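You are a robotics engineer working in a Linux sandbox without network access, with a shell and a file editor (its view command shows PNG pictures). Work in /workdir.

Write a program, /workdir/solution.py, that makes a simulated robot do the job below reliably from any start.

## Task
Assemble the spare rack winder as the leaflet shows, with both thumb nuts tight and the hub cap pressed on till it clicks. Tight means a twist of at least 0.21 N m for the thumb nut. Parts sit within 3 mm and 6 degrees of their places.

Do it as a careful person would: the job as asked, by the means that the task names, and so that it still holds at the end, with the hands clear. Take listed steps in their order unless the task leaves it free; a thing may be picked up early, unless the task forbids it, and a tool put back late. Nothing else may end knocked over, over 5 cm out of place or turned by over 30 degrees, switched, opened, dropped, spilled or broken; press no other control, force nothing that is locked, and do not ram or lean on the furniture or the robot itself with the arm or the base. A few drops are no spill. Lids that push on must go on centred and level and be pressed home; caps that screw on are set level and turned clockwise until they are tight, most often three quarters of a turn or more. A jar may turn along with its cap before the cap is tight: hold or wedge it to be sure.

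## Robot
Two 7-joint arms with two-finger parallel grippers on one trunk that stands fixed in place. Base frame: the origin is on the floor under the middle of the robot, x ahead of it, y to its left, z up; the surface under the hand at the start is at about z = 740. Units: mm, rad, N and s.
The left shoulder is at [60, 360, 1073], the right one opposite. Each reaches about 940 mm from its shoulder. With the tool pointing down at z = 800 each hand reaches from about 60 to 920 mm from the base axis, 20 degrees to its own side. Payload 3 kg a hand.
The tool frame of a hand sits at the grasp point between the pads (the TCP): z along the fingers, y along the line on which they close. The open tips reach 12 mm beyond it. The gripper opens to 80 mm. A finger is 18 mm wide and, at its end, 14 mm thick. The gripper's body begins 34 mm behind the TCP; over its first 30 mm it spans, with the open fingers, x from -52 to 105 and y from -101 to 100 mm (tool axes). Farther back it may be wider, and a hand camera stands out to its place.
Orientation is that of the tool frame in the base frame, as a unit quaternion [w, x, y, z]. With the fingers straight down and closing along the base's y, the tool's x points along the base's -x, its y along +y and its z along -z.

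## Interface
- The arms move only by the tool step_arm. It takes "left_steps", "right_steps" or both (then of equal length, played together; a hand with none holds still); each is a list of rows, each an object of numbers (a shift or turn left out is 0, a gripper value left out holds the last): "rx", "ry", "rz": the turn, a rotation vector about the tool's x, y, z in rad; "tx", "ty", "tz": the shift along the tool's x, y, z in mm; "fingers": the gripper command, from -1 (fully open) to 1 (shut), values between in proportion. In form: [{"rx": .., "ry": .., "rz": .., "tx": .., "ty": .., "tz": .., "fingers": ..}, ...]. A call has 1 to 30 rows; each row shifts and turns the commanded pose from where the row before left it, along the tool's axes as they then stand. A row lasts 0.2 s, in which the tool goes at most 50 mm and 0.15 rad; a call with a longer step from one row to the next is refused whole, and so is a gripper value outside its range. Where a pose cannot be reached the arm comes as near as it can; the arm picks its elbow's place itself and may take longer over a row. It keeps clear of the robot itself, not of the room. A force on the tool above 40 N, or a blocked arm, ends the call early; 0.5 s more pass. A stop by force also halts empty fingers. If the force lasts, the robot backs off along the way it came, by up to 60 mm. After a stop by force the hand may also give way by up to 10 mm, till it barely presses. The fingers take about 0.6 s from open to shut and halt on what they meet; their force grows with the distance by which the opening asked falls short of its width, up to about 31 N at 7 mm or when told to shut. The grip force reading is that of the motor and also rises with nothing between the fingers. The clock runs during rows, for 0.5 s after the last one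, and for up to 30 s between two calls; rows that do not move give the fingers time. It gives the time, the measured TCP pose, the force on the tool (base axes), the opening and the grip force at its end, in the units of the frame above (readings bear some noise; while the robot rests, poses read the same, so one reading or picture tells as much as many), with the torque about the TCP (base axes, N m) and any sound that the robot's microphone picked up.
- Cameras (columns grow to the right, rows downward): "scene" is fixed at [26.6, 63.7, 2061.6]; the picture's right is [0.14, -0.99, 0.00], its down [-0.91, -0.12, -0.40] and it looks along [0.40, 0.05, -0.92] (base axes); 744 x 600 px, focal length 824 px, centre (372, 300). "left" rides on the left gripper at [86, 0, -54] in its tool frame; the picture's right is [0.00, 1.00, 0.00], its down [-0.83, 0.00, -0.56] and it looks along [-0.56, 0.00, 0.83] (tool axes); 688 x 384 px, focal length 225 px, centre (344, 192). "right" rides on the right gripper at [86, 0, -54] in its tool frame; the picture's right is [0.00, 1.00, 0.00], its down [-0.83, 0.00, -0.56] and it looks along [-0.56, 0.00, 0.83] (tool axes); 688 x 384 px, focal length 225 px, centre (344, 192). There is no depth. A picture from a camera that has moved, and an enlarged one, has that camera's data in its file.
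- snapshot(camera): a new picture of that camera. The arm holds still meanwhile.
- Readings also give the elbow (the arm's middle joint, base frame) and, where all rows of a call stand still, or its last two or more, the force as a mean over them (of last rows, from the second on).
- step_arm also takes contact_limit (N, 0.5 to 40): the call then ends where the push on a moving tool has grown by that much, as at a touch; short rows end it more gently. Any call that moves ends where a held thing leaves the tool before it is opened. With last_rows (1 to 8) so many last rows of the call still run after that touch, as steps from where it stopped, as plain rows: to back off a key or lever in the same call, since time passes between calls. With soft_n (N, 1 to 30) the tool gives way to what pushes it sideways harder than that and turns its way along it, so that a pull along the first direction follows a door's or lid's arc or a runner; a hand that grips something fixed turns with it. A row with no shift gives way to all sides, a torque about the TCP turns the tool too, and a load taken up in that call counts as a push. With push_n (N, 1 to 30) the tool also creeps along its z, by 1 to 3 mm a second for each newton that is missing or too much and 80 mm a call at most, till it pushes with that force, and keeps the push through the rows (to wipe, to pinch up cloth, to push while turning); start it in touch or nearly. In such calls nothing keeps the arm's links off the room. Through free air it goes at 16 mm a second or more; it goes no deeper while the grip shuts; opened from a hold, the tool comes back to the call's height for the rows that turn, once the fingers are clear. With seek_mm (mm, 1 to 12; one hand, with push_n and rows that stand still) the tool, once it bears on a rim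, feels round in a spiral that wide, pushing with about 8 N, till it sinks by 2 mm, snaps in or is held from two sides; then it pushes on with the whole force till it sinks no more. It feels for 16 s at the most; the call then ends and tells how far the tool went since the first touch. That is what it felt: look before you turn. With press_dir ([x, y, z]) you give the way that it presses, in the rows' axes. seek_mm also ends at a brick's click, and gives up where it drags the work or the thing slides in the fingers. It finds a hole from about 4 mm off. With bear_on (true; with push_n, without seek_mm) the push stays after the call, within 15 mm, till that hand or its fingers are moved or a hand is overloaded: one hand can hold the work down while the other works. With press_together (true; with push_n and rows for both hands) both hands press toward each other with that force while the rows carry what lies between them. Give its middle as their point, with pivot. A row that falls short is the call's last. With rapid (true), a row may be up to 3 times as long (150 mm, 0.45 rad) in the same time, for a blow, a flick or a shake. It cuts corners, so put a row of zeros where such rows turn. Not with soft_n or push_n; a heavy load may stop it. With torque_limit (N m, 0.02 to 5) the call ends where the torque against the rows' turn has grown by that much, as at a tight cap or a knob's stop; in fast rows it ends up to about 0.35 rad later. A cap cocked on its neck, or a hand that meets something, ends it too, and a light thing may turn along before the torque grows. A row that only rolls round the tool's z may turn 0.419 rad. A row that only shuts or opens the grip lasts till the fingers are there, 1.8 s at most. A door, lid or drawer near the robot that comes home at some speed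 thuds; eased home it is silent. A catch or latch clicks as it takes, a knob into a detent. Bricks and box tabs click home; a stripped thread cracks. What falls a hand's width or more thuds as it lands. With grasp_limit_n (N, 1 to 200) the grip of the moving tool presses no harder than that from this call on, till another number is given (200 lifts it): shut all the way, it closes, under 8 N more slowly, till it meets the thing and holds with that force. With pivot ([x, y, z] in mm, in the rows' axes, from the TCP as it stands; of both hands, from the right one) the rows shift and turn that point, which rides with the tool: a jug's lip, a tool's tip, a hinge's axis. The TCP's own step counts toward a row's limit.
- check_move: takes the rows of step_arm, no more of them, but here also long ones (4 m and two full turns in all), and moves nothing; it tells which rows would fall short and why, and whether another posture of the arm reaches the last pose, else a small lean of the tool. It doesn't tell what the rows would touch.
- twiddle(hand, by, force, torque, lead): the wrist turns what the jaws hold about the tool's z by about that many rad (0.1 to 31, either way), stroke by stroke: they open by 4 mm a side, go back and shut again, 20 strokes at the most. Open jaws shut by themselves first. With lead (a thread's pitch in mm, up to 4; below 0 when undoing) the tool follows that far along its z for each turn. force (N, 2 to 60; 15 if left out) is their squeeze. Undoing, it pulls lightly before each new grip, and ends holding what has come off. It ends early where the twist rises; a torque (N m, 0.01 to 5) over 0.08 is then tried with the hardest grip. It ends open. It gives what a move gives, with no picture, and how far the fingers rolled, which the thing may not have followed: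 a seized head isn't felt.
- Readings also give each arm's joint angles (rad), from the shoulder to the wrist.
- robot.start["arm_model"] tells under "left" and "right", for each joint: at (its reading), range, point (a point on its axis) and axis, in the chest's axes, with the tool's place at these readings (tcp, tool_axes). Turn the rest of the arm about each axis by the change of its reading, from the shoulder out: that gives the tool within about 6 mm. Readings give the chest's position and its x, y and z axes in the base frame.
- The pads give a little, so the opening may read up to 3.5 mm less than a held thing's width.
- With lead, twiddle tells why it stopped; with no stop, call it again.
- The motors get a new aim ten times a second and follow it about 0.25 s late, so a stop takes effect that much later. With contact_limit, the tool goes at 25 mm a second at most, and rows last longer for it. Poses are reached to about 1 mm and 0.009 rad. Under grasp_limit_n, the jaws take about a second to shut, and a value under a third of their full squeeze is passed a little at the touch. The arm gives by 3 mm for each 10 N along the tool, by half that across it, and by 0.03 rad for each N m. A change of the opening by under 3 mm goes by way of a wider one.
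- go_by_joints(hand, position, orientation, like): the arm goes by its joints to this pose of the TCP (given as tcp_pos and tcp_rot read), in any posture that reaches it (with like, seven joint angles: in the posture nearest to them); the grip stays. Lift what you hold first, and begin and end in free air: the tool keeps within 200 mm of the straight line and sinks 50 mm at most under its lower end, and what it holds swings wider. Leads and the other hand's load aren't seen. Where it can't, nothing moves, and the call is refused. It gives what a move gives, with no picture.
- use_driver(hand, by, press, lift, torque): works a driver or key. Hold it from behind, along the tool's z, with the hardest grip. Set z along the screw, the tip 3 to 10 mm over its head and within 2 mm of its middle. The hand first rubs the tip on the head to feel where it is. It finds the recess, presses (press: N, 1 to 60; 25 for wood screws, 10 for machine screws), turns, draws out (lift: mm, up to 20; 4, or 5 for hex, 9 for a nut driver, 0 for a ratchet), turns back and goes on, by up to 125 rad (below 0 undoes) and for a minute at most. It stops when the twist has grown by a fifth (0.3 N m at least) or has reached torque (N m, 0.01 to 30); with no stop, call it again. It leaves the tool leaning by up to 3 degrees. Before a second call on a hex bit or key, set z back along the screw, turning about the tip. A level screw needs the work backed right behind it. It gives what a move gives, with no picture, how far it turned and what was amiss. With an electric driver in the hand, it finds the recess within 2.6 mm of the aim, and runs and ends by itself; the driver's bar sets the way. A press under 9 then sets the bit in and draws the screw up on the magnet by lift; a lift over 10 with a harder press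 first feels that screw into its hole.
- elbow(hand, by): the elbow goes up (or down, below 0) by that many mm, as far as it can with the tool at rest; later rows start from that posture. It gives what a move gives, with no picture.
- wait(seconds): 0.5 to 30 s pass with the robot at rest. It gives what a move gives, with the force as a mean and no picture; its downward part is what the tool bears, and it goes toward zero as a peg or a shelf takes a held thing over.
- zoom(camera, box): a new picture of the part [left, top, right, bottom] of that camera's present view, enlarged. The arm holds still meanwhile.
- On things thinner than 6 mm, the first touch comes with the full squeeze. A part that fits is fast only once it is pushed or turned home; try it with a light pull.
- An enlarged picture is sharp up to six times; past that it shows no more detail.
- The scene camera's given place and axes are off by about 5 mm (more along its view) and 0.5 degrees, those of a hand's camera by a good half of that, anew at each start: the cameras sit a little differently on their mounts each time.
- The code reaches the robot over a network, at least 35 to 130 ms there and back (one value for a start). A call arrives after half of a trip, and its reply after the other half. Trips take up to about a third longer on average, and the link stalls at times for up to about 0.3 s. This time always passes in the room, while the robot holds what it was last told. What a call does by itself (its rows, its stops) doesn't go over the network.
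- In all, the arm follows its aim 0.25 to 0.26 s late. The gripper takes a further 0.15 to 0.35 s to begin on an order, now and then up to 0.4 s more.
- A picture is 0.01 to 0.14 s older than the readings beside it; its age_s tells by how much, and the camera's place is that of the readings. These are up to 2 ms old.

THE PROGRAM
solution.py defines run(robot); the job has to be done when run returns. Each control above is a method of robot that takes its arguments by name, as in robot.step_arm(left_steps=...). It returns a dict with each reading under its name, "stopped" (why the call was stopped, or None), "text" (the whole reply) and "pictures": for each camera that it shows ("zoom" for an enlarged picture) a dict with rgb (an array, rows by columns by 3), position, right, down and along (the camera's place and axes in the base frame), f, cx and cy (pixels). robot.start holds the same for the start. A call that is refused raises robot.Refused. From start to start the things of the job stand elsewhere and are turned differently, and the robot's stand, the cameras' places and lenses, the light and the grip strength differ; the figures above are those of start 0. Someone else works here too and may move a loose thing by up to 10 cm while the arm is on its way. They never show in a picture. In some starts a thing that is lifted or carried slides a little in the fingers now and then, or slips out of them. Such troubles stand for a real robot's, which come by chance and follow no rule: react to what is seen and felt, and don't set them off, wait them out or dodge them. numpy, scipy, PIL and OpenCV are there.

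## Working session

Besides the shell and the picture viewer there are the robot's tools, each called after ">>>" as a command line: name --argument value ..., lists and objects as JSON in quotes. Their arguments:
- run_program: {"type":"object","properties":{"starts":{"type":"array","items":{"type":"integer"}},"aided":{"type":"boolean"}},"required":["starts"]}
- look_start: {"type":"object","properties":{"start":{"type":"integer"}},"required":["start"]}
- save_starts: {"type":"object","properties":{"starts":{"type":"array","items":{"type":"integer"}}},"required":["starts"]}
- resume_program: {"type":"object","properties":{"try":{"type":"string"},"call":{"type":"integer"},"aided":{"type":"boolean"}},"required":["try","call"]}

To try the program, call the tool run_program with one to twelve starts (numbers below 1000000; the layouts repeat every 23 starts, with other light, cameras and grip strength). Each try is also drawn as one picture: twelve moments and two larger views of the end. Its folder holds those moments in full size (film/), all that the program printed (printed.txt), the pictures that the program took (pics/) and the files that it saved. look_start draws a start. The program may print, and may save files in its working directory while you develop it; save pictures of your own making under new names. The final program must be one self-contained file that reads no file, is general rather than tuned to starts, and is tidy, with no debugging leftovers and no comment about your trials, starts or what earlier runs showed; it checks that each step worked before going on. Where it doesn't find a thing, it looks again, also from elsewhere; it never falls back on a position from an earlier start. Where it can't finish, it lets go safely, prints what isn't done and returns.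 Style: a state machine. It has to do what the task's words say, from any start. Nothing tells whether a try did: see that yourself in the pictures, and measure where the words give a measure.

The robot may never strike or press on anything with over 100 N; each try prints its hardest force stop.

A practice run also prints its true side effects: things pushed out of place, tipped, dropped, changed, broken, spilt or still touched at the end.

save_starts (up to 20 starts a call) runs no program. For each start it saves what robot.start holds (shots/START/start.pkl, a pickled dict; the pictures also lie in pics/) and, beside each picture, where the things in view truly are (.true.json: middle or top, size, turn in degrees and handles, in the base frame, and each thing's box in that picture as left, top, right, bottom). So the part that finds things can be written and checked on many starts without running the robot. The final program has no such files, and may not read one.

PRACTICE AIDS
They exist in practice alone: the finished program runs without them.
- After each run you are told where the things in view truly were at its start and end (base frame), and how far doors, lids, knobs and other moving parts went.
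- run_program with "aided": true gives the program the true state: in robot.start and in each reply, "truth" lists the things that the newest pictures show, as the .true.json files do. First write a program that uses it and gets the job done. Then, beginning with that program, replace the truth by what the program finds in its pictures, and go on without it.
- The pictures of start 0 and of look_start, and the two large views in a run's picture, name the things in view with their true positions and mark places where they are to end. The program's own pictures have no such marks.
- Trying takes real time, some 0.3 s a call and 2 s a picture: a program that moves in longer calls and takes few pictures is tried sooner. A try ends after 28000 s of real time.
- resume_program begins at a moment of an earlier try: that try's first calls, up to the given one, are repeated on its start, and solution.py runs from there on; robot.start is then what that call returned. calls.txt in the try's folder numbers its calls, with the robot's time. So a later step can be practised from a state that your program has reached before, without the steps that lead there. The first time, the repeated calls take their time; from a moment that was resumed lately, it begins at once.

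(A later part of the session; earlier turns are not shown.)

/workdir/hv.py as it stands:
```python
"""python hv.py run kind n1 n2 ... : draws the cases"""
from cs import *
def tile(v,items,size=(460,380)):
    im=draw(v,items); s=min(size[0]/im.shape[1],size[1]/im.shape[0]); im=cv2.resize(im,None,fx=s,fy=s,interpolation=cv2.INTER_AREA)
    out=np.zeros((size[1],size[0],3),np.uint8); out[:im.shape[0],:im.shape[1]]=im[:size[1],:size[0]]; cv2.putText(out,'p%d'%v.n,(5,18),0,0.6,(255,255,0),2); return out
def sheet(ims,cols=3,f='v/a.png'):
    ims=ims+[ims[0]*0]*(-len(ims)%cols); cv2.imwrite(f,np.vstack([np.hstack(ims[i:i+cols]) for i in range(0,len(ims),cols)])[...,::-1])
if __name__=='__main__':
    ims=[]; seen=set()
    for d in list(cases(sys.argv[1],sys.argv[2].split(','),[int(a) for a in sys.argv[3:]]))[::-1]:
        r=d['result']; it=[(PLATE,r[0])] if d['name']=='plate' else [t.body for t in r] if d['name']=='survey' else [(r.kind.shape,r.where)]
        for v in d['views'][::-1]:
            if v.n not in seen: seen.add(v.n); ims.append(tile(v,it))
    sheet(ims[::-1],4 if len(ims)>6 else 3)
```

```bash
cd /workdir && cat src/g_arm.py src/f_chart.py
```

```text
# --------------------------------------------------------------------------
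# The arms
# --------------------------------------------------------------------------

class Trouble(Exception):
    """Something did not go as planned."""


class Stuck(Trouble):
    """An arm did not get where it was sent."""


class Link:
    """The robot, with its latest readings."""

    def __init__(self, robot):
        self.robot, self.now = robot, robot.start

    def call(self, control, **arguments):
        try:
            reply = getattr(self.robot, control)(**arguments)
        except self.robot.Refused as refusal:
            raise Trouble(f"{control} was refused: {refusal}") from refusal
        if "left_tcp_pos" in reply:
            self.now = reply
        return reply


PAUSE = {"tx": 0.0}
FULLY_OPEN = 80.0


def fingers_row(opening):
    return {"fingers": float(np.clip(1 - 2 * opening / FULLY_OPEN, -1, 1))}


def rows_through(poses, stride, sweep=0.14):
    """Rows of at most stride (mm) and sweep (rad) through the poses; a repeated pose makes a pause."""
    rows = []
    for here, there in zip(poses, poses[1:]):
        way, spin = (there - here)[:3, 3], to_rotvec(inverse(here) @ there)
        count = int(np.ceil(max(1, np.linalg.norm(way) / stride, np.linalg.norm(spin) / sweep)))
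        for k in range(count):
            step = way @ here[:3, :3] @ from_rotvec(spin * k / count)
            rows.append(dict(zip(("tx", "ty", "tz", "rx", "ry", "rz"), (np.r_[step, spin] / count).tolist())))
    return rows


def dot(a, b):
    return (a * b).sum(-1)


def tilt_of(axes):
    return np.degrees(np.arccos(np.clip(axes[..., 2], -1, 1)))


class Arm:
    """One arm and its camera. `load` has the points of what it carries, in the tool frame."""

    def __init__(self, link, name):
        self.link, self.name = link, name
        self.side = 1 if name == "left" else -1
        self.shoulder = np.array([60.0, 360 * self.side, 1073])
        self.rest = hand_down((380, 520 * self.side, 1020))
        self.posture = self.read("joint angles").tolist()
        self.camera = Camera(link, name, self.tool)
        self.load = np.zeros((0, 3))

    def read(self, reading):
        return np.array(self.link.now[f"{self.name}_{reading}"], float)

    @property
    def tool(self):
        return pose(self.read("tcp_pos"), Rotation.from_quat(np.roll(self.read("tcp_rot"), -1)).as_matrix())

    @property
    def opening(self):
        return float(self.read("opening"))

    # Reach, for any array of tool poses

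    def wrist_offset(self, tools):
        """The point on the tool's axis beside the wrist, and the direction from there to the wrist."""
        z = tools[..., :3, 2]
        root = tools[..., :3, 3] - 215 * z
        back = unit((self.shoulder - root) * (1, 1, 0))
        return root, back - (z - EZ) * (dot(z, back) / (1 - z[..., 2] + 1e-9))[..., None]

    def wrist(self, tools):
        root, back = self.wrist_offset(tools)
        return root + 88 * back

    def stretch(self, tools):
        return np.linalg.norm(self.wrist(tools) - self.shoulder, axis=-1)

    def twist(self, tools):
        """About how far the last joint is from the middle of its range."""
        back = self.wrist_offset(tools)[1]
        return wrap(np.degrees(np.arctan2(dot(back, tools[..., :3, 1]), dot(back, tools[..., :3, 0]))) + 45 * self.side)

    def strain(self, tools):
        """A cost for awkward poses, infinite for those out of reach."""
        stretch, twist, tilt = self.stretch(tools), np.abs(self.twist(tools)), tilt_of(-tools[..., :3, 2])
        cost = 0.4 * np.maximum(np.abs(stretch - 510) - 160, 0) + 0.25 * np.maximum(twist - 100, 0) + 0.15 * tilt
        return np.where((stretch > 708) | (stretch < 220) | (twist > 150) | (tilt > 65), np.inf, cost)

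    def can_follow(self, poses):
        """Asks the robot whether it can go through the poses from where it is."""
        keep = np.unique(np.linspace(0, len(poses) - 1, 30).round().astype(int))
        rows = rows_through([self.tool] + [poses[k] for k in keep], np.inf, np.inf)
        try:
            return "every row is in reach" in self.link.call("check_move", **{f"{self.name}_steps": rows})
        except Trouble:
            return False

    # Paths

    def blend(self, start, goal, stride, sweep):
        """Poses on a straight line between two poses that keep the last joint within its range."""
        twists = self.twist(np.array([start, goal]))
        spin = np.abs(twists[1] - twists[0]) + 2 * angle_between(start[:3, 2], goal[:3, 2])
        count = int(max(np.linalg.norm((goal - start)[:3, 3]) / stride, np.radians(spin) / sweep)) + 2
        poses = []
        for between, twist in zip(np.linspace(start, goal, count), np.linspace(*twists, count)):
            tilted = pose(between[:3, 3]) @ swing(-EZ, unit(between[:3, 2])) @ hand_down((0, 0, 0))
            poses.append(tilted @ turn(EZ, self.twist(tilted) - twist))
        return np.array(poses)

    def outline(self, *openings):
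        return np.vstack([self.load] + [finger_points(opening) for opening in openings])

    def above(self, tool, chart, opening, least=0.0):
        """The pose straight over a tool pose from which the hand and its load may travel."""
        return raised(tool, max(least, chart.lift(self, tool, self.outline(opening), WIDE)))

    def route(self, start, goal, chart, opening):
        """The poses of a level way high over everything between two poses."""
        points = self.outline(self.opening, (self.opening + opening) / 2, opening)
        fine = self.blend(start, goal, 20, 0.1)
        low = TABLE + 70 - carried(fine, points)[..., 2].min(-1)
        cruise = (fine[:, 2, 3] + np.maximum(chart.lift(self, fine, points, WIDE), low)).max()
        poses = self.blend(start, goal, 40, 0.125)
        poses[:, 2, 3] = np.linspace(max(start[2, 3], cruise), max(goal[2, 3], cruise), len(poses))
        return list(poses)

    # Motion

    def play(self, rows, **options):
        """Runs rows and tells whether a limit among the options ended them early."""
        for first in range(0, len(rows), 30):
            reply = self.link.call("step_arm", **{f"{self.name}_steps": rows[first:first + 30]}, **options)
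            if reply["stopped"]:
                if not options:
                    raise Trouble(f"the {self.name} arm was stopped: {reply['stopped']}")
                return True
        return False

    def go(self, goal, stride=20, **options):
        return self.play(rows_through([self.tool, goal], stride) + [PAUSE], **options)

    def rise(self, height):
        if height > 1:
            self.go(raised(self.tool, height), stride=15)

    def lower(self, depth, limit):
        """Goes straight down, and tells whether a touch of that many newtons stopped it."""
        return depth > 0.5 and self.go(raised(self.tool, -depth), stride=5, contact_limit=limit)

    def travel(self, goal, chart, opening=None):
        """Goes up, across and down to a pose, setting the fingers on the way if an opening is given."""
        start = self.tool
        way = self.route(start, goal, chart, self.opening if opening is None else opening)
        rows = rows_through([start, way[0]], 25) + [PAUSE] if way[0][2, 3] > start[2, 3] + 1 else []
        across = rows_through(way, 48, 0.145)
        if opening is not None:
            across[0].update(fingers_row(opening))
        down = [PAUSE] + rows_through([way[-1], goal], 25) if way[-1][2, 3] > goal[2, 3] + 1 else []
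        self.play(rows + across + down + [PAUSE] * 2)
        if self.is_off(goal):
            self.go(goal)
        if self.is_off(goal):
            raise Stuck(f"the {self.name} arm fell short")

    def is_off(self, goal):
        return np.linalg.norm((goal - self.tool)[:3, 3]) > 8 or turn_between(goal, self.tool) > 4

    def settle(self, goal):
        """Closes in on a near pose. The arm answers to whole millimetres and half degrees."""
        for _ in range(4):
            tool = self.tool
            error, askew = (goal - tool)[:3, 3], turn_between(goal, tool) > 0.6
            error[np.abs(error) < (0.62, 0.62, 1.2)] = 0
            if not (askew or error.any()):
                return
            self.go(pose(tool[:3, 3] + error.round(), (goal if askew else tool)[:3, :3]))
        if self.is_off(goal):
            raise Stuck(f"the {self.name} arm fell short")

    def grip(self, opening):
        self.play([fingers_row(opening)])

    def bear_down(self, rows, **options):
        """Runs rows while pressing lightly downward."""
        self.play([PAUSE] * 3 + rows, push_n=6, press_dir=(-EZ @ self.tool[:3, :3]).round(4).tolist(), **options)

    def seek(self):
        """Feels round for the post with the held part bearing on its tip."""
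        self.bear_down([], seek_mm=4)

    def drag(self, way):
        self.bear_down([PAUSE] * 3 + rows_through([self.tool, pose(way) @ self.tool], 4))

    def park(self, chart):
        if self.is_off(self.rest):
            self.travel(self.rest, chart, FULLY_OPEN)

    def is_wound(self):
        """Whether the arm has drifted into a posture with its first joint turned far aside."""
        return abs(self.read("joint angles")[0]) > 1.8

    def unwind(self):
        """Returns by the joints to the resting pose, in the posture that the arm began with."""
        self.rise(980 - self.tool[2, 3])
        quaternion = np.roll(Rotation.from_matrix(self.rest[:3, :3]).as_quat(), 1)
        self.link.call("go_by_joints", hand=self.name, position=self.rest[:3, 3].tolist(),
                       orientation=quaternion.tolist(), like=self.posture)

    # Sight

    def bodies(self):
        return hand_parts(self.tool, self.opening)

    def snapshot(self, others=()):
        return self.camera.snapshot(self.tool, self.bodies() + list(others))

    def look(self, shape, where, margin, others=()):
        return self.camera.zoom(self.tool, shape, where, margin, self.bodies() + list(others))

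    def viewpoint(self, point, radius, chart, slant, earlier=(), apart=35):
        """The best pose to see a point from, at about a slant and at an angle apart from the earlier views."""
        tools = []
        for yaw, pitch, lean in itertools.product(range(0, 360, 15), (0, -15), (15, 25, 35, 45, 52)):
            hand = hand_down((0, 0, 0), yaw, pitch)
            eye = point + 170 * (EZ - np.tan(np.radians(lean)) * turn(EZ, yaw)[:3, 0])
            tools.append(pose(eye - apply(hand, self.camera.mount[:3, 3])) @ hand)
        lift = np.maximum(chart.lift(self, np.array(tools), self.outline(FULLY_OPEN), WIDE), 0)
        tools = raised(tools, lift)
        eyes = (tools @ self.camera.mount)[:, :3, 3]
        lines = unit(eyes - point)
        cost = self.strain(tools) + 0.2 * lift + 0.5 * np.abs(tilt_of(lines) - slant)
        cost += chart.hides(point, radius, eyes) + 0.04 * np.abs(self.twist(tools) - self.twist(self.tool))
        for view in earlier:
            cost += 2 * np.maximum(apart - np.degrees(np.arccos(np.minimum(lines @ unit(view.eye - point), 1))), 0)
        if cost.min() == np.inf:
            raise Trouble(f"the {self.name} arm finds no place to look from")
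        return tools[cost.argmin()]
# --------------------------------------------------------------------------
# What is in the hand's way
# --------------------------------------------------------------------------

def slab(outline, half_width, spacing):
    """Points round an outline in x and z that is drawn out to both sides along y."""
    outline = np.array(outline, float)
    rim = [point for a, b in zip(outline, np.roll(outline, -1, 0))
           for point in np.linspace(a, b, int(np.ceil(np.linalg.norm(b - a) / spacing)), endpoint=False)]
    across = np.linspace(-half_width, half_width, int(np.ceil(2 * half_width / spacing)) + 1)
    return np.array([(x, y, z) for x, z in rim for y in across])


FINGER_POINTS = slab([(0, 12), (14, 12), (15, -10), (27, -27), (27, -34), (12, -34), (8, -12), (0, -10)], 9, 5)
HAND_POINTS = np.vstack(
    [slab([(19, -34), (25, -42), (31, -55), (31, -100), (-31, -100), (-31, -55), (-25, -42), (-19, -34)], 101, 10.2),
     slab([(-52, -36), (-28, -36), (-28, -80), (-52, -80)], 14, 10),
     slab([(88, -43), (105, -68), (85, -82), (35, -112), (28, -100), (68, -56)], 15, 10)]
    + [at_height(circle(52, count=18), z) for z in range(-100, -271, -17)])
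WRIST_POINTS = 62 * unit(lattice((-2, -1, 0, 1, 2), (-2, -1, 0, 1, 2), [-1]))

# Margins in mm: beside and under the fingers, then beside and under the rest of the hand.
TIGHT, EASY, WIDE = (2, 1.5, 5, 4), (5, 2, 14, 10), (14, 15, 14, 15)


def finger_points(opening):
    one = FINGER_POINTS[:, [1, 0, 2]] + (0, opening / 2, 0)
    return np.vstack([one, one * (1, -1, 1)])


def carried(tools, points):
    """Where points of the tool frame are for each of some tool poses."""
    return points @ tools[..., :3, :3].swapaxes(-1, -2) + tools[..., None, :3, 3]


def raised(tools, heights):
    out = np.array(tools)
    out[..., 2, 3] += heights
    return out


def stamp(heights, solid, where):
    """Raises the map to the upper surface of a solid."""
    rows, columns = cells(apply(where, solid.corners))
    patch = np.s_[rows.min():rows.max() + 1, columns.min():columns.max() + 1]
    normals = solid.planes[:, :3] @ where[:3, :3].T
    slope = np.where(np.abs(normals[:, 2]) < 1e-6, 1e-6, normals[:, 2])
    outside = cell_middles(*np.mgrid[patch]) @ normals[:, :2].T + solid.planes[:, 3] - normals @ where[:3, 3]
    levels = -outside / slope
    top, bottom = levels[..., slope > 0].min(-1), levels[..., slope < 0].max(-1)
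    heights[patch] = np.where(top >= bottom, np.maximum(heights[patch], top), heights[patch])


class Chart:
    """The height of everything on the bench. From a pose that clears it, the way straight up is free."""

    def __init__(self, ground, bodies):
        self.heights = ground.copy()
        for shape, where in bodies:
            for solid in shape.solids:
                stamp(self.heights, solid, where)
        self.grown = {margin: cv2.dilate(self.heights, disc(margin)) for margin in (2, 5, 14)}

    def overlap(self, points, margin):
        return (self.grown[margin][cells(points)] - points[..., 2]).max(-1)

    def under_fingers(self, tools, fingers, margins):
        return self.overlap(carried(tools, fingers), margins[0]) + margins[1]

    def under_hand(self, arm, tools, margins):
        hand = np.concatenate([carried(tools, HAND_POINTS), arm.wrist(tools)[..., None, :] + WRIST_POINTS], -2)
        return self.overlap(hand, margins[2]) + margins[3]

    def lift(self, arm, tools, fingers, margins):
        """How far each tool pose must rise to keep the margins; `fingers` are points of the tool frame."""
        return np.maximum(self.under_fingers(tools, fingers, margins), self.under_hand(arm, tools, margins))

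    def crowding(self, arm, tools, fingers):
        """A cost for tool poses that leave less room than is easy."""
        return np.clip(self.lift(arm, tools, fingers, EASY), 0, 15)

    def hides(self, point, radius, eyes):
        """For each eye, by how much things outside the radius stand above its line of sight to the point."""
        lines = point + np.linspace(0.05, 0.7, 50)[:, None] * (eyes - point)[:, None]
        beyond = np.linalg.norm((lines - point)[..., :2], axis=-1) > radius
        return np.maximum((self.grown[2][cells(lines)] - lines[..., 2]) * beyond, 0).max(1)


class Cavern(Chart):
    """A chart that also knows the room under overhanging solids, from where the way up is not free."""

    def __init__(self, ground, bodies):
        super().__init__(ground, bodies)
        floor, depths = ground.copy(), np.full(MAP_SIZE, -2 * TABLE, np.float32)
        for shape, where in bodies:
            for solid in shape.solids:
                if apply(where, solid.corners)[:, 2].min() < TABLE + 25:
                    stamp(floor, solid, where)
                else:
                    stamp(depths, solid, np.diag([1, 1, -1, 1]) @ where)
        self.floors = {margin: cv2.dilate(floor, disc(margin)) for margin in self.grown}
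        self.ceiling = -cv2.dilate(depths, disc(4)) - 3

    def overlap(self, points, margin):
        at, z = cells(points), points[..., 2]
        return (np.where(z < self.ceiling[at], self.floors[margin][at], self.grown[margin][at]) - z).max(-1)


class Bench:
    """What is known of the bench: unnamed things as heights, the loose parts, and the winder so far."""

    def __init__(self):
        self.ground = np.full(MAP_SIZE, TABLE + 110, np.float32)
        self.floor = self.bare = self.plate = None
        self.loose = []
        self.mounted = {}  # step: the part's pose on the wall plate

    def winder(self, without=()):
        parts = [(step.kind.plain, self.plate @ where) for step, where in self.mounted.items() if step not in without]
        return [] if self.plate is None else [(PLATE, self.plate)] + parts

    def bodies(self, without=()):
        return self.winder(without) + [thing.body for thing in self.loose if thing not in without]

    def screens(self, thing):
        """The bodies that may hide a loose thing: all others but the flat of the wall plate."""
        return [(post, self.plate) for post in POST_SHAPES] + self.bodies(without=[thing])[1:]

    def chart(self, without=(), more=()):
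        """The chart without some things or steps, and with more bodies."""
        return Chart(self.ground, self.bodies(without) + list(more))

    def neighbours(self, point, radius):
        """The loose things near a point, nearest first."""
        distances = {thing: np.linalg.norm((thing.centre - point)[:2]) for thing in self.loose}
        return sorted((thing for thing in self.loose if distances[thing] < radius), key=distances.get)

    def adopt(self, scan):
        """Takes the scan's heights, but for where the known bodies account for them."""
        self.ground, self.floor, self.bare = scan.heights.copy(), scan.floor, scan.bare
        for shape, where in self.bodies():
            self.clear(shape, where, 25 if shape is PLATE else 10)

    def clear(self, shape, where, margin):
        patch = footprint(shape, where, margin)
        self.ground[patch] = self.floor[patch]

    def free_spots(self, arms):
        """Places that both arms reach, with level bench all round and far from its edge, best first."""
        top = ndimage.binary_fill_holes(self.bare)
        level = cv2.morphologyEx(self.floor, cv2.MORPH_GRADIENT, disc(2)) == 0
        free = top & level & (self.chart().heights <= self.floor + 1)
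        rows, columns = (index[::10, ::10].ravel() for index in np.indices(MAP_SIZE))
        room, inland = (CELL * ndimage.distance_transform_edt(np.pad(mask, 1))[rows + 1, columns + 1] for mask in (free, top))
        spots = np.column_stack([cell_middles(rows, columns), self.floor[rows, columns]])
        hands = np.array([hand_down(spot + 20 * EZ) for spot in spots])
        stretch = np.max([arm.stretch(hands) for arm in arms], 0)
        cost = np.maximum(stretch - 620, 0) + 3 * np.maximum(75 - room, 0) + np.maximum(150 - inland, 0) + 0.05 * stretch
        cost[room < 35] = np.inf
        return [spots[k] for k in np.argsort(cost)[:12:4] if cost[k] < np.inf]
```

```bash
cd /workdir && cat x1.py cs.py hv2.py p4.py; cat z_dev.py; cat mk.py; cat hook_drop.py
```

```text
"""re-run examine cases: python x1.py filter runs..."""
from hv import *
def unplate(v):
    out=[]
    for s,w in v.blockers:
        out+=[(p,w) for p in POST_SHAPES[:]] if s is PLATE else [(s,w)]
    v.blockers=out; v.cache={}
if __name__=='__main__':
  for r in sys.argv[2:]:
    for d in cases(r,['examine']):
        o=d['result']; k=d['kind']; onplate=any(s is PLATE for v in d['views'] for s,w in v.blockers)
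        if not eval(sys.argv[1]): continue
        for v in d['views']: unplate(v)
        t=time.time(); n=examine(k,d['guess'],d['floor'],d['views'])
        print(r[5:],d['n'],len(d['views']),k.name,'(guess %s)'%d['guess'].kind.name,'P'*onplate,'L %.2f -> %.2f tilt %.0f -> %.0f moved %.1f  %.1fs'%(o.likeness,n.likeness,tilt_of(o.where[:3,2]),tilt_of(n.where[:3,2]),np.linalg.norm(o.centre-n.centre),time.time()-t),flush=True)
"""load the vision cases of a dev run"""
from dev import *
import os,re
_src=open('/workdir/z_dev.py').read()
_keep=dict(print=print)
exec(_src[:_src.index('def case(')].replace('def print(*a)','def _p(*a)').replace('class D:','class DD:'))
np.set_printoptions(precision=2,suppress=True,linewidth=200)
def fill(v,run):
    v.file=picfile(run,v.n); v.rgb=np.array(Image.open(v.file).convert('RGB')); assert tuple(v.size)==v.rgb.shape[1::-1]; return v
_PM={}
def picfile(run,n):
    run=run if run.startswith('runs') else 'runs/'+run
    if run not in _PM:
        c=[int(l.split()[0]) for l in open(run+'/calls.txt') if l.split()[-1] in('snapshot','zoom')]
        f=sorted(glob.glob(run+'/pics/*.png'),key=lambda f:int(os.path.basename(f).split('_')[0]))
        _PM[run]=dict(zip(c[::-1],f[::-1]))
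    return _PM[run][n]
def cases(run,name=None,ns=None):
    run=run if run.startswith('runs') else 'runs/'+run
    for n,k,b in pickle.load(open(run+'/cases.pkl','rb')):
        if (name is None or k in name) and (ns is None or n in ns):
            d=loads(b); d['n']=n; d['name']=k
            for v in d['views']: fill(v,run)
            yield d
def ck(run,n):
    run=run if run.startswith('runs') else 'runs/'+run
    return loads(open(glob.glob('%s/ck%03d_*.bin'%(run,n))[0],'rb').read())
from hv import *
# python hv2.py run:n run:n ...
ims=[]
for a in sys.argv[1:]:
    run,n=a.split(':'); ds=list(cases('023_start'+run if '_' not in run else run,['examine'],[int(n)]))
    d=max(ds,key=lambda d:(len(d['views']),d['result'].likeness)); r=d['result']
    for v in (d['views']+d['views'])[:2]:
        t=tile(v,[(r.kind.shape,r.where)],(440,300)); cv2.putText(t,'%s L%.2f'%(a,r.likeness),(5,292),0,0.6,(255,255,0),2); ims.append(t)
sheet(ims,4)
from x1 import *
def showplan(job,k=3):
    b=job.bench; t=time.time(); opt=grasps(job.arms,job.thing,b.chart(),b.chart([job.thing])); kind=job.thing.kind
    print('  ',kind.name,job.thing.centre,'tilt %.0f'%tilt_of(job.thing.where[:3,2]),len(opt),'%.1fs'%(time.time()-t),b.free_spots(job.arms)[:1])
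    for c,g,p in itertools.islice(plans(opt,job.step,b,job.arms),k) if opt else ():
        print('     c%.0f g%.0f h%d lean %d %s tilt %.0f | p%.0f %s hand tilt %.0f z %.0f part tilt %.0f  %.1fs'%(c,g.cost,HOLDS[kind].index(g.hold),g.lean,g.arm.name,tilt_of(-g.tool[:3,2]),p.cost,p.step,tilt_of(-p.tool[:3,2]),p.tool[2,3],tilt_of((p.tool@g.held)[:3,2]),time.time()-t))
if __name__=='__main__':
  for r,n in [('1',113),('1',122),('1',140),('16',132),('16',150),('16',155),('3',81),('3',105),('11',125)]:
    job,st=ck('023_start'+r,n); print(r,n,st)
    if job.thing.kind is K_COVER: job.thing.where=job.thing.where@about(COVER.centre,turn(EX,180))
    showplan(job,2)


# ===== development harness (not part of the final program) =====
import io, os, pickle, time, traceback, zlib, base64, builtins
np.set_printoptions(precision=1, suppress=True, linewidth=200)
class D: calls = 0; pics = 0; job = None; cases = []; n = 0; out = None; t0 = time.time()
def log(*a):
    if D.out is None: D.out = open("log.txt", "w")
    builtins.print(*a, file=D.out); D.out.flush()
def print(*a): log("  >>", *a); builtins.print(*a) if not str(a[0]).startswith(("In place", "Not done")) else None
def show(W): return "%s t%s y%.1f" % (W[:3, 3], np.degrees(W[:2, 2]) if W[2, 2] > 0.95 else "%.0f" % tilt_of(W[:3, 2]), heading(W[:3, 0]))
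def hand(a, T): return "%s tilt%.0f tw%.0f st%.0f" % (T[:3, 3].round(), tilt_of(-T[:3, 2]), a.twist(T), a.stretch(T))
def named():
    g = {k: v for k, v in globals().items() if isinstance(v, (Kind, Shape))}
    g.update({"step%d" % i: s for i, s in enumerate(AGENDA)}); g.update({k + ".plain": v.plain for k, v in list(g.items()) if isinstance(v, Kind) and v.plain is not v.shape})
    g.update({"post%d" % i: s for i, s in enumerate(POST_SHAPES)})
    g.update({"hold.%s.%d" % (k.name, i): h for k, hs in HOLDS.items() for i, h in enumerate(hs)})
    g.update({"state." + s.name: s for s in State}); g.update({"cls." + c.__name__: c for c in (Job, Arm, Bench, Thing, Camera, View, Grasp, Placing, Hold, Trouble, Stuck, Errand)})
    return g
class P(pickle.Pickler):
    def persistent_id(self, o):
        if isinstance(o, Link): return "link"
        return self.ids.get(id(o))
    def reducer_override(self, o):
        if isinstance(o, View): return object.__new__, (View,), {k: ({} if k == "cache" else v) for k, v in o.__dict__.items() if k != "rgb"}
        return NotImplemented
def dumps(o):
    f = io.BytesIO(); p = P(f, 2); p.ids = {id(v): k for k, v in named().items()}; p.dump(o); return zlib.compress(f.getvalue())
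def loads(b, link=None):
    u = pickle.Unpickler(io.BytesIO(zlib.decompress(b))); g = named(); g["link"] = link; u.persistent_load = g.__getitem__; return u.load()
def case(name, **d): D.cases.append((D.n, name, dumps(d)))
def wrap_(owner, name, after):
    old = owner[name] if isinstance(owner, dict) else getattr(owner, name)
    def new(*a, **k):
        t = time.process_time(); r = old(*a, **k); after(r, time.process_time() - t, *a, **k); return r
    owner.__setitem__(name, new) if isinstance(owner, dict) else setattr(owner, name, new)
def install():
    G = globals()
    def called(r, t, link, control, **k):
        D.calls += 1
        D.pics = D.calls
        if control == "step_arm" and D.state is State.TIGHTEN: D.tz.append("%.2f" % D.job.arm.read("wrist_torque")[2])
        if control == "check_move" and "every row is in reach" not in r: log("    check_move:", r["text"][:260].replace("\n", " | "))
        if r.get("stopped"): log("    stop:", str(r["stopped"])[:110], D.job.arm.tool[:3, 3], D.job.arm.read("force"))
        for l in r.get("text", "").split("\n"):
            if l.startswith("heard") or "seek" in l or "felt" in l or "short" in l and control != "check_move": log("    ~", l[:200])
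    wrap_(Link, "call", called)
    wrap_(View, "__init__", lambda r, t, v, *a: setattr(v, "n", D.pics))
    def f(r, t, where, views, span=5): log("    plate p%d" % views[0].n, "moved", (r[0] - where)[:2, 3], "yaw %.2f" % heading(r[0][:3, 0]), "m%.2f" % r[1]); case("plate", where=where, views=views, result=r)
    wrap_(G, "follow_plate", f)
    def f(r, t, thing, view): log("    loose p%d" % view.n, (r.where - thing.where)[:2, 3], "L%.2f" % r.likeness); case("loose", thing=thing, views=[view], result=r)
    wrap_(G, "follow_loose", f)
    def f(r, t, kind, grasp, view):
        views = [view]
        h = inverse(view.tool) @ r.where
        log("    held p%d" % view.n, "d", (h - grasp.held)[:3, 3], "r", np.degrees(to_rotvec(h @ inverse(grasp.held))), "L%.2f op%.1f %.1fs" % (r.likeness, grasp.arm.opening, t)); case("held", kind=kind, grasp=grasp, views=views, result=r)
    wrap_(G, "follow_held", f)
    def f(r, t, step, plate, views): log("    mounted p%d" % views[-1].n, show(inverse(plate) @ r.where), "L%.2f %.1fs" % (r.likeness, t)); case("mounted", step=step, plate=plate, views=views, result=r)
    wrap_(G, "follow_mounted", f)
    def f(r, t, kind, guess, floor, views): log("    examine p%d" % views[-1].n, kind.name, show(r.where), "off %.1f L%.2f %.1fs" % (np.linalg.norm(r.centre - guess.centre), r.likeness, t)); case("examine", kind=kind, guess=guess, floor=floor, views=views, result=r)
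    wrap_(G, "examine", f)
    def f(r, t, wanted, scan, taken, known):
        miss = list(wanted); [miss.remove(x.kind) for x in r]
        log("    found %.0fs" % t, ", ".join("%s %s t%.0f %.2f" % (x.kind.name.split()[-1], x.centre[:2].round().astype(int), tilt_of(x.where[:3, 2]), x.likeness) for x in r), "MISSING", [k.name for k in miss]); case("survey", wanted=wanted, views=scan.views, taken=taken, known=known, result=r)
    wrap_(G, "recognise", f)
    def f(r, t, shape, where, views, reaches): log("    calib", show(r), ["%.2f" % agreement(PLATE, r, [v]) for v in views], [a.camera.mount[:3, 3] for a in D.job.arms])
    wrap_(G, "calibrate", f)
    old_settle = Arm.settle
    def settle(arm, goal):
        c = D.calls; old_settle(arm, goal); log("    settle %d" % (D.calls - c), (goal - arm.tool)[:3, 3], "%.1f" % turn_between(goal, arm.tool))
    Arm.settle = settle
    old = Job.perform
    def perform(job, state):
        D.job = job; D.n += 1
        if state in (State.CHOOSE, State.INSPECT, State.PLAN, State.GRASP, State.CARRY, State.CHECK, State.SURVEY, State.SCREW, State.ALIGN):
            open("ck%03d_%d.bin" % (D.n, D.calls), "wb").write(dumps((job, state)))
        log("%d %s [%s] call %d t=%.0f real %.0f" % (D.n, state.name, job.agenda[0] if job.agenda else "", D.calls, job.link.now["clock"], time.time() - D.t0))
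        if time.time() - D.t0 > D.cap: print("CUT by dev cap"); return State.DONE
        if D.hook: state = D.hook(job, state) or state
        D.state = state; D.tz = []
        nxt = old(job, state); a = job.arm
        if nxt is State.RECOVER and job.trouble is not None and not isinstance(job.trouble, Trouble): log("".join(traceback.format_exception(job.trouble)))
        if D.tz: log("    Tz", *D.tz)
        if state is State.PLAN and nxt is State.GRASP: g = job.grip; log("    grasp", a.name, "c%.0f lean%d op%.0f h%d" % (g.cost, g.lean, g.opening, HOLDS[job.thing.kind].index(g.hold)), hand(a, g.tool), g.entry if g.entry.any() else "")
        if state is State.CARRY and nxt in (State.ALIGN, State.SET_DOWN): p = job.placing; log("    placing c%.0f" % p.cost, hand(a, p.tool), "part", show(p.tool @ job.grip.held))
        if state is State.INSERT: log("    at", show(inverse(job.bench.plate) @ a.tool @ job.grip.held), "F", a.read("force"))
        if state in (State.TIGHTEN, State.PRESS): log("    F", a.read("force"), "Tz %.2f" % a.read("wrist_torque")[2], "fastened", job.step in job.fastened)
        return nxt
    Job.perform = perform
D.hook = None; D.cap = 4200
def run(robot):
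    install()
    try:
        if RESUME:
            link = Link(robot); D.n, D.calls, blob = RESUME[robot.start["clock"]]; job, state = loads(base64.b64decode(blob), link); job.run(state)
        else:
            Job(robot).run()
    except Exception:
        log(traceback.format_exc()); builtins.print(traceback.format_exc()[-900:])
    finally:
        pickle.dump(D.cases, open("cases.pkl", "wb"))
        builtins.print("end: left", len(D.job.agenda), "states", D.n, "calls", D.calls, "real %.0f" % (time.time() - D.t0), "cpu %.0f" % time.process_time())
"""python mk.py final | dev [hook.py] [checkpoint files...]"""
import sys,glob,base64,re,os
parts=[open(f).read().rstrip('\n') for f in sorted(glob.glob('/workdir/src/*.py'))]
s='\n\n\n'.join(parts)+'\n'
if sys.argv[1]=='dev':
    s+=open('/workdir/z_dev.py').read()
    ck=[a for a in sys.argv[2:] if a.endswith('.bin')]
    for a in sys.argv[2:]:
        if a.endswith('.py'): s+=open(a).read()
    if ck:
        s+='class _R(dict):\n    def __missing__(self,k): return self[min(self,key=lambda t:abs(t-k))]\nRESUME=_R()\n'
        for c in ck:
            n=int(re.search(r'ck(\d+)_',c).group(1)); L=[l for l in open(os.path.dirname(c)+'/log.txt') if l.startswith('%d '%n)][0]
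            s+='RESUME[%s]=%r\n'%(re.search(r't=(\d+)',L).group(1),(n-1,int(re.search(r'call (\d+)',L).group(1)),base64.b64encode(open(c,'rb').read()).decode())); print(L)
    else: s+='RESUME=None\n'
open('/workdir/solution.py','w').write(s); compile(s,'solution.py','exec')
_play = Arm.play
D.rng = None; D.cap = 5800; D.drops = 0
def _dropping(arm, rows, **o):
    job = D.job
    if D.rng is None: D.rng = np.random.default_rng(int(abs(arm.link.robot.start["left_tcp_pos"][0] * 10 + arm.link.robot.start["right_tcp_pos"][1] * 1000)))
    if D.state is State.CARRY and job.holding and len(rows) > 7 and not o and D.rng.random() < 0.33:
        k = max(int(len(rows) * D.rng.uniform(0.4, 1.0)), 3)
        rows = [dict(r) for r in rows[:k]]
        rows[k - 2].update(fingers_row(arm.opening + 9))
        _play(arm, rows)
        log("    TESTDROP", job.step.kind.name, "row", k, "at", apply(inverse(job.bench.plate) @ arm.tool @ job.grip.held, job.step.kind.shape.centre))
        _play(arm, [fingers_row(0)])
        D.drops += 1
        raise Trouble("test drop")
    return _play(arm, rows, **o)
Arm.play = _dropping
_print = print
def print(*a):
    if "test drop" in str(a[0]) or "slipped out" in str(a[0]) or "left the tool" in str(a[0]): log("  >>", *a)
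    else: _print(*a)
```

```bash
cd /workdir && cat src/c_view.py src/b_parts.py
```

```text
# --------------------------------------------------------------------------
# Pictures and the fitting of shapes to their edges
# --------------------------------------------------------------------------

FLAT = np.eye(6)[:, [0, 1, 5]]


def sample(image, uv):
    """Interpolated values of an image at pixel coordinates of any array shape."""
    flat = (uv.reshape(-1, 2) - 0.5).astype(np.float32)
    rows = -(-len(flat) // 1024)
    grid = np.resize(flat, (rows * 1024, 2)).reshape(rows, 1024, 2)
    out = cv2.remap(image, grid, None, cv2.INTER_LINEAR, borderMode=cv2.BORDER_REPLICATE)
    return out.reshape(rows * 1024, -1)[:len(flat)].reshape(uv.shape[:-1] + image.shape[2:])


def camera_pose(picture):
    axes = np.array([picture[k] for k in ("right", "down", "along")], float).T
    return pose(picture["position"], Rotation.from_matrix(axes).as_matrix())


# Materials by their two log colour ratios, less those of the wooden bench.
WOOD, BEIGE, GREEN, GOLD, RED, BLUE, GREY, STEEL, OTHER, DARK, UNSEEN, EDGE = range(12)
PALETTE = [(WOOD, 0, 0), (WOOD, 0, 0.06), (BEIGE, -0.115, -0.08), (GREEN, -0.46, -0.11), (GREEN, -0.36, -0.13),
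           (GOLD, 0.05, 0.45), (GOLD, -0.1, 0.35), (RED, 0.5, -0.15), (BLUE, -0.55, -0.78), (GREY, -0.17, -0.22),
           (GREY, -0.2, -0.3), (STEEL, -0.27, -0.35), (OTHER, -0.48, -0.48)]


class Camera:
    """A camera: its pose in the frame that carries it, its lens, and the colour it gives the bench."""

    def __init__(self, link, name, carrier):
        picture = link.now["pictures"][name]
        self.link, self.name, self.mount = link, name, inverse(carrier) @ camera_pose(picture)
        self.f, self.middle = picture["f"], np.array([picture["cx"], picture["cy"]], float)
        self.wood, self.calibrated = None, False

    def snapshot(self, carrier, blockers):
        return View(self.link.call("snapshot", camera=self.name)["pictures"][self.name], self, carrier, blockers)

    def zoom(self, carrier, shape, where, margin, bodies=()):
        """An enlarged view of a shape with a margin (mm) round it, among bodies that may hide it."""
        eye, points = carrier @ self.mount, apply(where, shape.sample)
        local = apply(inverse(eye), (points[:, None] + margin * np.vstack([np.eye(3), -np.eye(3)])).reshape(-1, 3))
        uv = self.middle + self.f * local[:, :2] / np.maximum(local[:, 2:], 20)
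        low = np.clip(uv.min(0), 0, 2 * self.middle - 30)
        high = np.clip(uv.max(0), low + 30, 2 * self.middle)
        reply = self.link.call("zoom", camera=self.name, box=np.r_[low, high].astype(int).tolist())
        blockers = [(body, at) for body, at in bodies if body in (FINGER, PALM)
                    or body.hides(apply(inverse(at), points), apply(inverse(at), eye[:3, 3])).any()]
        return View(reply["pictures"]["zoom"], self, carrier, blockers)

    def learn_wood(self, views):
        """Takes the commonest colour on the near half of the bench for that of its wood."""
        near = lattice(range(380, 580, 8), range(-450, 551, 8), [TABLE])
        self.wood = np.median(np.vstack([sample(view.colours(1.2), view.project(near))[view.shows(near)]
                                         for view in views]), 0)
        pixels = np.vstack([view.colours(1.2)[::4, ::4].reshape(-1, 3) for view in views])
        for _ in range(2):
            alike = pixels[np.abs(pixels - self.wood)[:, 1:].max(1) < 0.08]
            self.wood = np.median(alike, 0)
        self.wood = np.median(alike[alike[:, 0] > self.wood[0]], 0)


class View:
    """One picture. `blockers` are (shape, pose) pairs that may hide what is looked for."""

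    def __init__(self, picture, camera, tool, blockers=()):
        self.rgb, self.camera, self.tool = np.asarray(picture["rgb"]), camera, tool
        self.f, self.middle = picture["f"], np.array([picture["cx"], picture["cy"]], float)
        self.size = np.array(self.rgb.shape[1::-1])
        self.blockers, self.cache = list(blockers), {}

    @property
    def pose(self):
        return self.tool @ self.camera.mount

    @property
    def eye(self):
        return self.pose[:3, 3]

    def project(self, points):
        local = apply(inverse(self.pose), points)
        return self.middle + self.f * local[..., :2] / np.maximum(local[..., 2:], 1e-3)

    def ray(self, uv):
        return unit(self.pose[:3, :3] @ np.append((np.asarray(uv) - self.middle) / self.f, 1))

    def scale(self, point):
        """Pixels to the millimetre at a point."""
        return self.f / max(apply(inverse(self.pose), point)[2], 1.0)

    def shows(self, points, margin=2):
        uv = self.project(points)
        seen = ((uv > margin) & (uv < self.size - margin)).all(-1) & (np.linalg.norm(points - self.eye, axis=-1) > 40)
        for shape, where in self.blockers:
            back = inverse(where)
            seen[seen] = ~shape.hides(apply(back, points[seen]), apply(back, self.eye))
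        return seen

    def colours(self, blur=0.7):
        """Log brightness and two log colour ratios, which shadows leave nearly alone."""
        key = ("colours", blur)
        if key not in self.cache:
            r, g, b = cv2.split(np.log(cv2.GaussianBlur(self.rgb.astype(np.float32), (0, 0), blur) + 10))
            self.cache[key] = cv2.merge([(r + g + b) / 3, r - g, g - b])
        return self.cache[key]

    def silhouette(self, things):
        """A mask of the pixels that the (shape, pose) pairs cover."""
        mask = np.zeros(self.rgb.shape[:2], np.uint8)
        for shape, where in things:
            for solid in shape.solids:
                uv = np.clip(self.project(apply(where, solid.corners)), -8000, 8000) - 0.5
                cv2.fillConvexPoly(mask, cv2.convexHull(np.int32(uv * 4)), 1, shift=2)
        return mask

    def materials(self):
        """The material at each pixel."""
        if "materials" not in self.cache:
            light, a, b = cv2.split(self.colours(1.2) - self.camera.wood)
            nearest = np.argmin([2 * (a - pa) ** 2 + (b - pb) ** 2 for _, pa, pb in PALETTE], 0)
            label = np.uint8([entry[0] for entry in PALETTE])[nearest]
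            label[np.isin(label, (GREY, STEEL)) & (light < -0.75) | (label <= BEIGE) & (light < -1.1)] = DARK
            label[cv2.dilate(self.silhouette(self.blockers), np.ones((9, 9))) > 0] = UNSEEN
            self.cache["materials"] = label
        return self.cache["materials"]

    def grain(self, blur):
        """The local edge direction as (cos, sin) of its doubled angle, short where edges are faint."""
        key = ("grain", blur)
        if key not in self.cache:
            image = self.colours(0.7 if blur < 2 else 1.2) * np.float32([1, 2, 2])
            gx, gy = (cv2.Sobel(image, cv2.CV_32F, *d, scale=1 / 8) for d in ((1, 0), (0, 1)))
            xx, xy, yy = ((a * b).sum(2) for a, b in ((gx, gx), (gx, gy), (gy, gy)))
            level = xx + yy + 4 * np.median(xx + yy) + 2e-4
            field = cv2.merge([(xx - yy) / level, 2 * xy / level]).astype(np.float32)
            self.cache[key] = cv2.GaussianBlur(field, (0, 0), blur)
        return self.cache[key]


def trace(shape, where, view, most=600):
    """The shape's visible edge points in a view: places, pixels, unit normals and weights."""
    index = shape.visible(apply(inverse(where), view.eye), most)
    points = apply(where, shape.points[index])
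    seen = view.shows(points)
    index, points = index[seen], points[seen]
    uv = view.project(points)
    step = view.project(points + 0.1 * shape.tangents[index] @ where[:3, :3].T) - uv
    length = np.linalg.norm(step, axis=1) / (0.1 * view.scale(apply(where, shape.centre)))
    return points, uv, unit(step[:, ::-1] * (1, -1)), shape.weights[index] * np.minimum(length, 1)


def find_edges(view, uv, normals, reach):
    """For each pixel, how far along its normal the likeliest edge lies, and how clear it is (0..1)."""
    stride = max(0.7, reach / 10)
    offsets = np.arange(-int(reach / stride) - 2, int(reach / stride) + 3) * stride
    image = view.colours(0.7 if stride < 1.2 else 1.2)
    line = uv[:, None] + offsets[:, None] * normals[:, None]
    side = 1.5 * normals[:, None, ::-1] * (1, -1)
    profile = sum(sample(image, line + k * side) for k in (-1, 0, 1)) * (np.float32([1, 2, 2]) / 3)
    slope = np.linalg.norm(profile[:, 2:] - profile[:, :-2], axis=2)
    left, mid, right = slope[:, :-2], slope[:, 1:-1], slope[:, 2:]
    clear = mid / (mid + 0.12)
    merit = np.where((mid >= left) & (mid >= right), clear, 0) * np.exp(-(offsets[2:-2] / reach) ** 2)
    pick = np.arange(len(uv)), merit.argmax(1)
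    fine = 0.5 * (right[pick] - left[pick]) / np.maximum(2 * mid[pick] - left[pick] - right[pick], 1e-6)
    return offsets[2:-2][pick[1]] + stride * np.clip(fine, -1, 1), np.where(merit[pick] > 0, clear[pick], 0)


def edge_equations(shape, where, view, reach):
    """Linear equations (mm) for the edges' misfit: points, their push directions, misfits, weights."""
    points, uv, normals, weights = trace(shape, where, view)
    if len(points) < 5:
        return np.zeros((0, 3)), np.zeros((0, 3)), np.zeros(0), np.zeros(0)
    scale = view.scale(apply(where, shape.centre))
    window = max(reach * scale, 2.0)
    offset, clear = find_edges(view, uv, normals, window)
    local = apply(inverse(view.pose), points)
    push = np.column_stack([normals, -(normals * local[:, :2]).sum(1) / local[:, 2]]) @ view.pose[:3, :3].T
    size = np.linalg.norm(push, axis=1)
    weights = weights * clear ** 2 / (1 + (offset / (0.35 * window)) ** 2)
    return points, push / size[:, None], offset * local[:, 2] / view.f / size, weights


def moved(where, step, pivot):
    """The pose after a small step (shift, rotation vector) about a pivot."""
    return pose(step[:3]) @ about(pivot, pose(rotation=from_rotvec(step[3:]))) @ where


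def fit(shape, where, views, reaches, freedom=np.eye(6), doubt=np.inf, pivot=None):
    """Draws a pose onto the edges in the views, looking as far as each of the reaches (mm) in turn.

    The columns of `freedom` are the steps allowed; `doubt` is how far the given pose may be off along each.
    """
    own_pivot = shape.centre if pivot is None else apply(inverse(where), pivot)
    damping = freedom.T @ np.diag([0.3] * 3 + [0.3 * shape.radius ** 2] * 3) @ freedom
    gone = np.zeros(freedom.shape[1])
    spring = (0.6 / (gone + doubt)) ** 2
    for reach in reaches:
        pivot = apply(where, own_pivot)
        points, push, misfit, weights = (np.concatenate(column) for column in zip(
            *[edge_equations(shape, where, view, reach) for view in views]))
        rows = np.hstack([push, np.cross(points - pivot, push)]) @ freedom
        normal = rows.T @ (rows * weights[:, None]) + damping + np.diag(spring)
        step = np.linalg.solve(normal, rows.T @ (weights * misfit) - spring * gone)
        where, gone = moved(where, freedom @ step, pivot), gone + step
    return where


def calibrate(shape, where, views, reaches):
    """Fits the cameras' mounts together with the pose of a shape that lies flat on the bench."""
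    cameras = list(dict.fromkeys(view.camera for view in views))
    for reach in reaches:
        size = 3 + 6 * len(cameras)
        normal, right = np.eye(size) * 0.3, np.zeros(size)
        for view in views:
            points, push, misfit, weights = edge_equations(shape, where, view, reach)
            rows, at, axes = np.zeros((len(points), size)), 3 + 6 * cameras.index(view.camera), view.pose[:3, :3]
            rows[:, :3] = np.hstack([push, np.cross(points - where[:3, 3], push) / 50]) @ FLAT
            rows[:, at:at + 6] = -np.hstack([push @ axes, np.cross(points - view.eye, push) @ axes / 400])
            normal += rows.T @ (rows * weights[:, None])
            right += rows.T @ (weights * misfit)
        step = np.linalg.solve(normal, right)
        where = moved(where, FLAT @ (step[:3] / (1, 1, 50)), where[:3, 3])
        for camera, change in zip(cameras, step[3:].reshape(-1, 6)):
            camera.mount = camera.mount @ pose(change[:3], from_rotvec(change[3:] / 400))
    return where


def doubled(normals):
    x, y = normals.T
    return np.column_stack([x * x - y * y, 2 * x * y])


def agreement(shape, where, views, blur=0.8):
    """How well the shape's edges lie on edges of the same direction: about 0 by chance, 1 at best."""
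    total = weight = 0.0
    for view in views:
        _, uv, normals, weights = trace(shape, where, view)
        if len(uv):
            total += weights @ (sample(view.grain(blur), uv) * doubled(normals)).sum(1)
            weight += weights.sum()
    return total / (weight + 5)


def best_of(scored, count):
    """The poses with the highest scores among (score, pose) pairs."""
    return [where for _, where in sorted(scored, key=lambda entry: -entry[0])[:count]]


def best_shift(shape, where, views, shifts, blur):
    """The best agreement over some shifts of the pose, and that pose; blur is in mm."""
    centre = apply(where, shape.centre)
    total, weight = np.zeros(len(shifts)), 2.0
    for view in views:
        _, uv, normals, weights = trace(shape, where, view, 110)
        if len(uv):
            offsets = view.project(centre + shifts) - view.project(centre)
            grain = view.grain(2 ** round(np.log2(max(blur * view.scale(centre), 1))))
            found = sample(grain, uv + offsets[:, None]).reshape(len(shifts), -1)
            total += found @ (doubled(normals) * weights[:, None]).ravel()
            weight += weights.sum()
    return total.max() / weight, pose(shifts[total.argmax()]) @ where
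# --------------------------------------------------------------------------
# The winder. Each part has its origin under its bore, with z up the bore.
# --------------------------------------------------------------------------

TABLE = 740.0
PLATE_TOP = 8.0
# Posts on the wall plate: x, y, radius, height of the tip.
POSTS = {"left stud": (-72, 0, 3.9, 76.5), "axle": (-20, 0, 3.9, 65.2), "shaft": (25, 0, 3.9, 104),
         "right stud": (72, 0, 3.9, 76.5), "pin": (50, -30, 2.6, 29), "stop": (31, -36.4, 3, 16.5)}


def box(x0, x1, y0, y1, z0, z1):
    return prism(oblong(x0, x1, y0, y1), z0, z1)


def bore(radius, height, x=0.0):
    return [(circle(radius, (x, 0), 24), 0, -1), (circle(radius, (x, 0), 24), height, 1)]


def wheel(teeth, profile, height):
    return prism(toothed(teeth, profile), 0, height, core=circle(min(r for _, r in profile)))


PLATE = Shape(
    [prism(oblong(-104.7, 104.7, -49.9, 49.9, 12), 1.5, PLATE_TOP)]
    + [lathe((r, PLATE_TOP), (r, top - 1), (r - 1, top), centre=(x, y)) for x, y, r, top in POSTS.values()],
    [(circle(2.5, (92 * a, 37 * b), 18), PLATE_TOP, 1) for a in (-1, 1) for b in (-1, 1)]
    + [(oblong(-75.2, -15, -47, -34.7), PLATE_TOP, 1)], spacing=2)
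POST_SHAPES = [Shape([post], spacing=50) for post in PLATE.solids[1:]]
RATCHET = Shape([wheel(12, [(0, 16), (0.06, 12.6)], 10), rod(7.9, 10, 26)], bore(4.4, 26), spacing=0.8)
PAWL = Shape([rod(6.95, 0, 19.8), prism([(4, -4.7), (27.7, -1.3), (24.1, 3), (4, 5.2)], 0.5, 8.8)],
             bore(3.3, 19.8), spacing=0.8)
DRUM = Shape([rod(27, 0.3, 1.8), rod(26.2, 1.8, 12), rod(27, 12, 13.7)], bore(4.4, 13.7))
LARGE_GEAR = Shape([wheel(44, [(-0.34, 32), (-0.1, 35.3), (0.1, 35.3), (0.34, 32)], 7.8), rod(12, 7.8, 18)],
                   bore(4.3, 18), spacing=1.5)
SMALL_GEAR = Shape([wheel(14, [(-0.32, 9.9), (-0.11, 12.8), (0.11, 12.8), (0.32, 9.9)], 20)], bore(4.4, 20))
SLEEVE = Shape([rod(8.9, 0, 47.3)], bore(4.5, 47.3))
ARROWS = [(np.array([(-55, 2.4 * s), (-35, 2.4 * s), (-45, 14.3 * s)]), 7.9, 1) for s in (1, -1)]
COVER_MARKS = Shape([], ARROWS)
COVER = Shape([box(-86, 86, -22, 22, 0, 7.9)], [ring for x in (-72, -20, 25, 72) for ring in bore(4.9, 7.9, x)] + ARROWS)
NUT = Shape([rod(8, 0, 5), rod(13.55, 5, 15)], bore(4.2, 15), spacing=0.8)
CRANK = Shape([rod(10, 0, 30), prism([(6.5, -7.5), (85.7, -5.8), (85.7, 5.8), (6.5, 7.5)], 22, 30),
               lathe((5.4, 30), (8.1, 33.5), (9, 37), (9, 66.5), (8.3, 68.7), (6.5, 70), centre=(80, 0))], bore(4.4, 30))
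CAP = Shape([lathe((10.4, 0), (10.4, 12.8), (6.3, 15), (1, 16))], bore(4.4, 16)[:1], spacing=0.8)

# One finger, from the face of its pad outward along y.
FINGER = Shape([box(-9.5, 9.5, -0.5, 15, -10, 12.5), box(-11, 11, 11, 27, -40, -21),
                Solid((oblong(-11, 11, 15, 27), -27), (oblong(-9.5, 9.5, 8, 15), -10))], spacing=50)


PALM = Shape([Solid((oblong(-30, 30, -102, 102), -66), (oblong(-19, 19, -102, 102), -34))], spacing=50)


def hand_parts(tool, opening):
    return [(PALM, tool)] + [(FINGER, tool @ turn(EZ, a) @ shift(0, opening / 2, 0)) for a in (0, 180)]
```

```bash
cd /workdir && export OMP_NUM_THREADS=1 && python hv2.py 024_start8:41 024_start8:49 024_start8:54 024_start16:41 024_start3:67 024_start3:70
```

```text
(no output)
```

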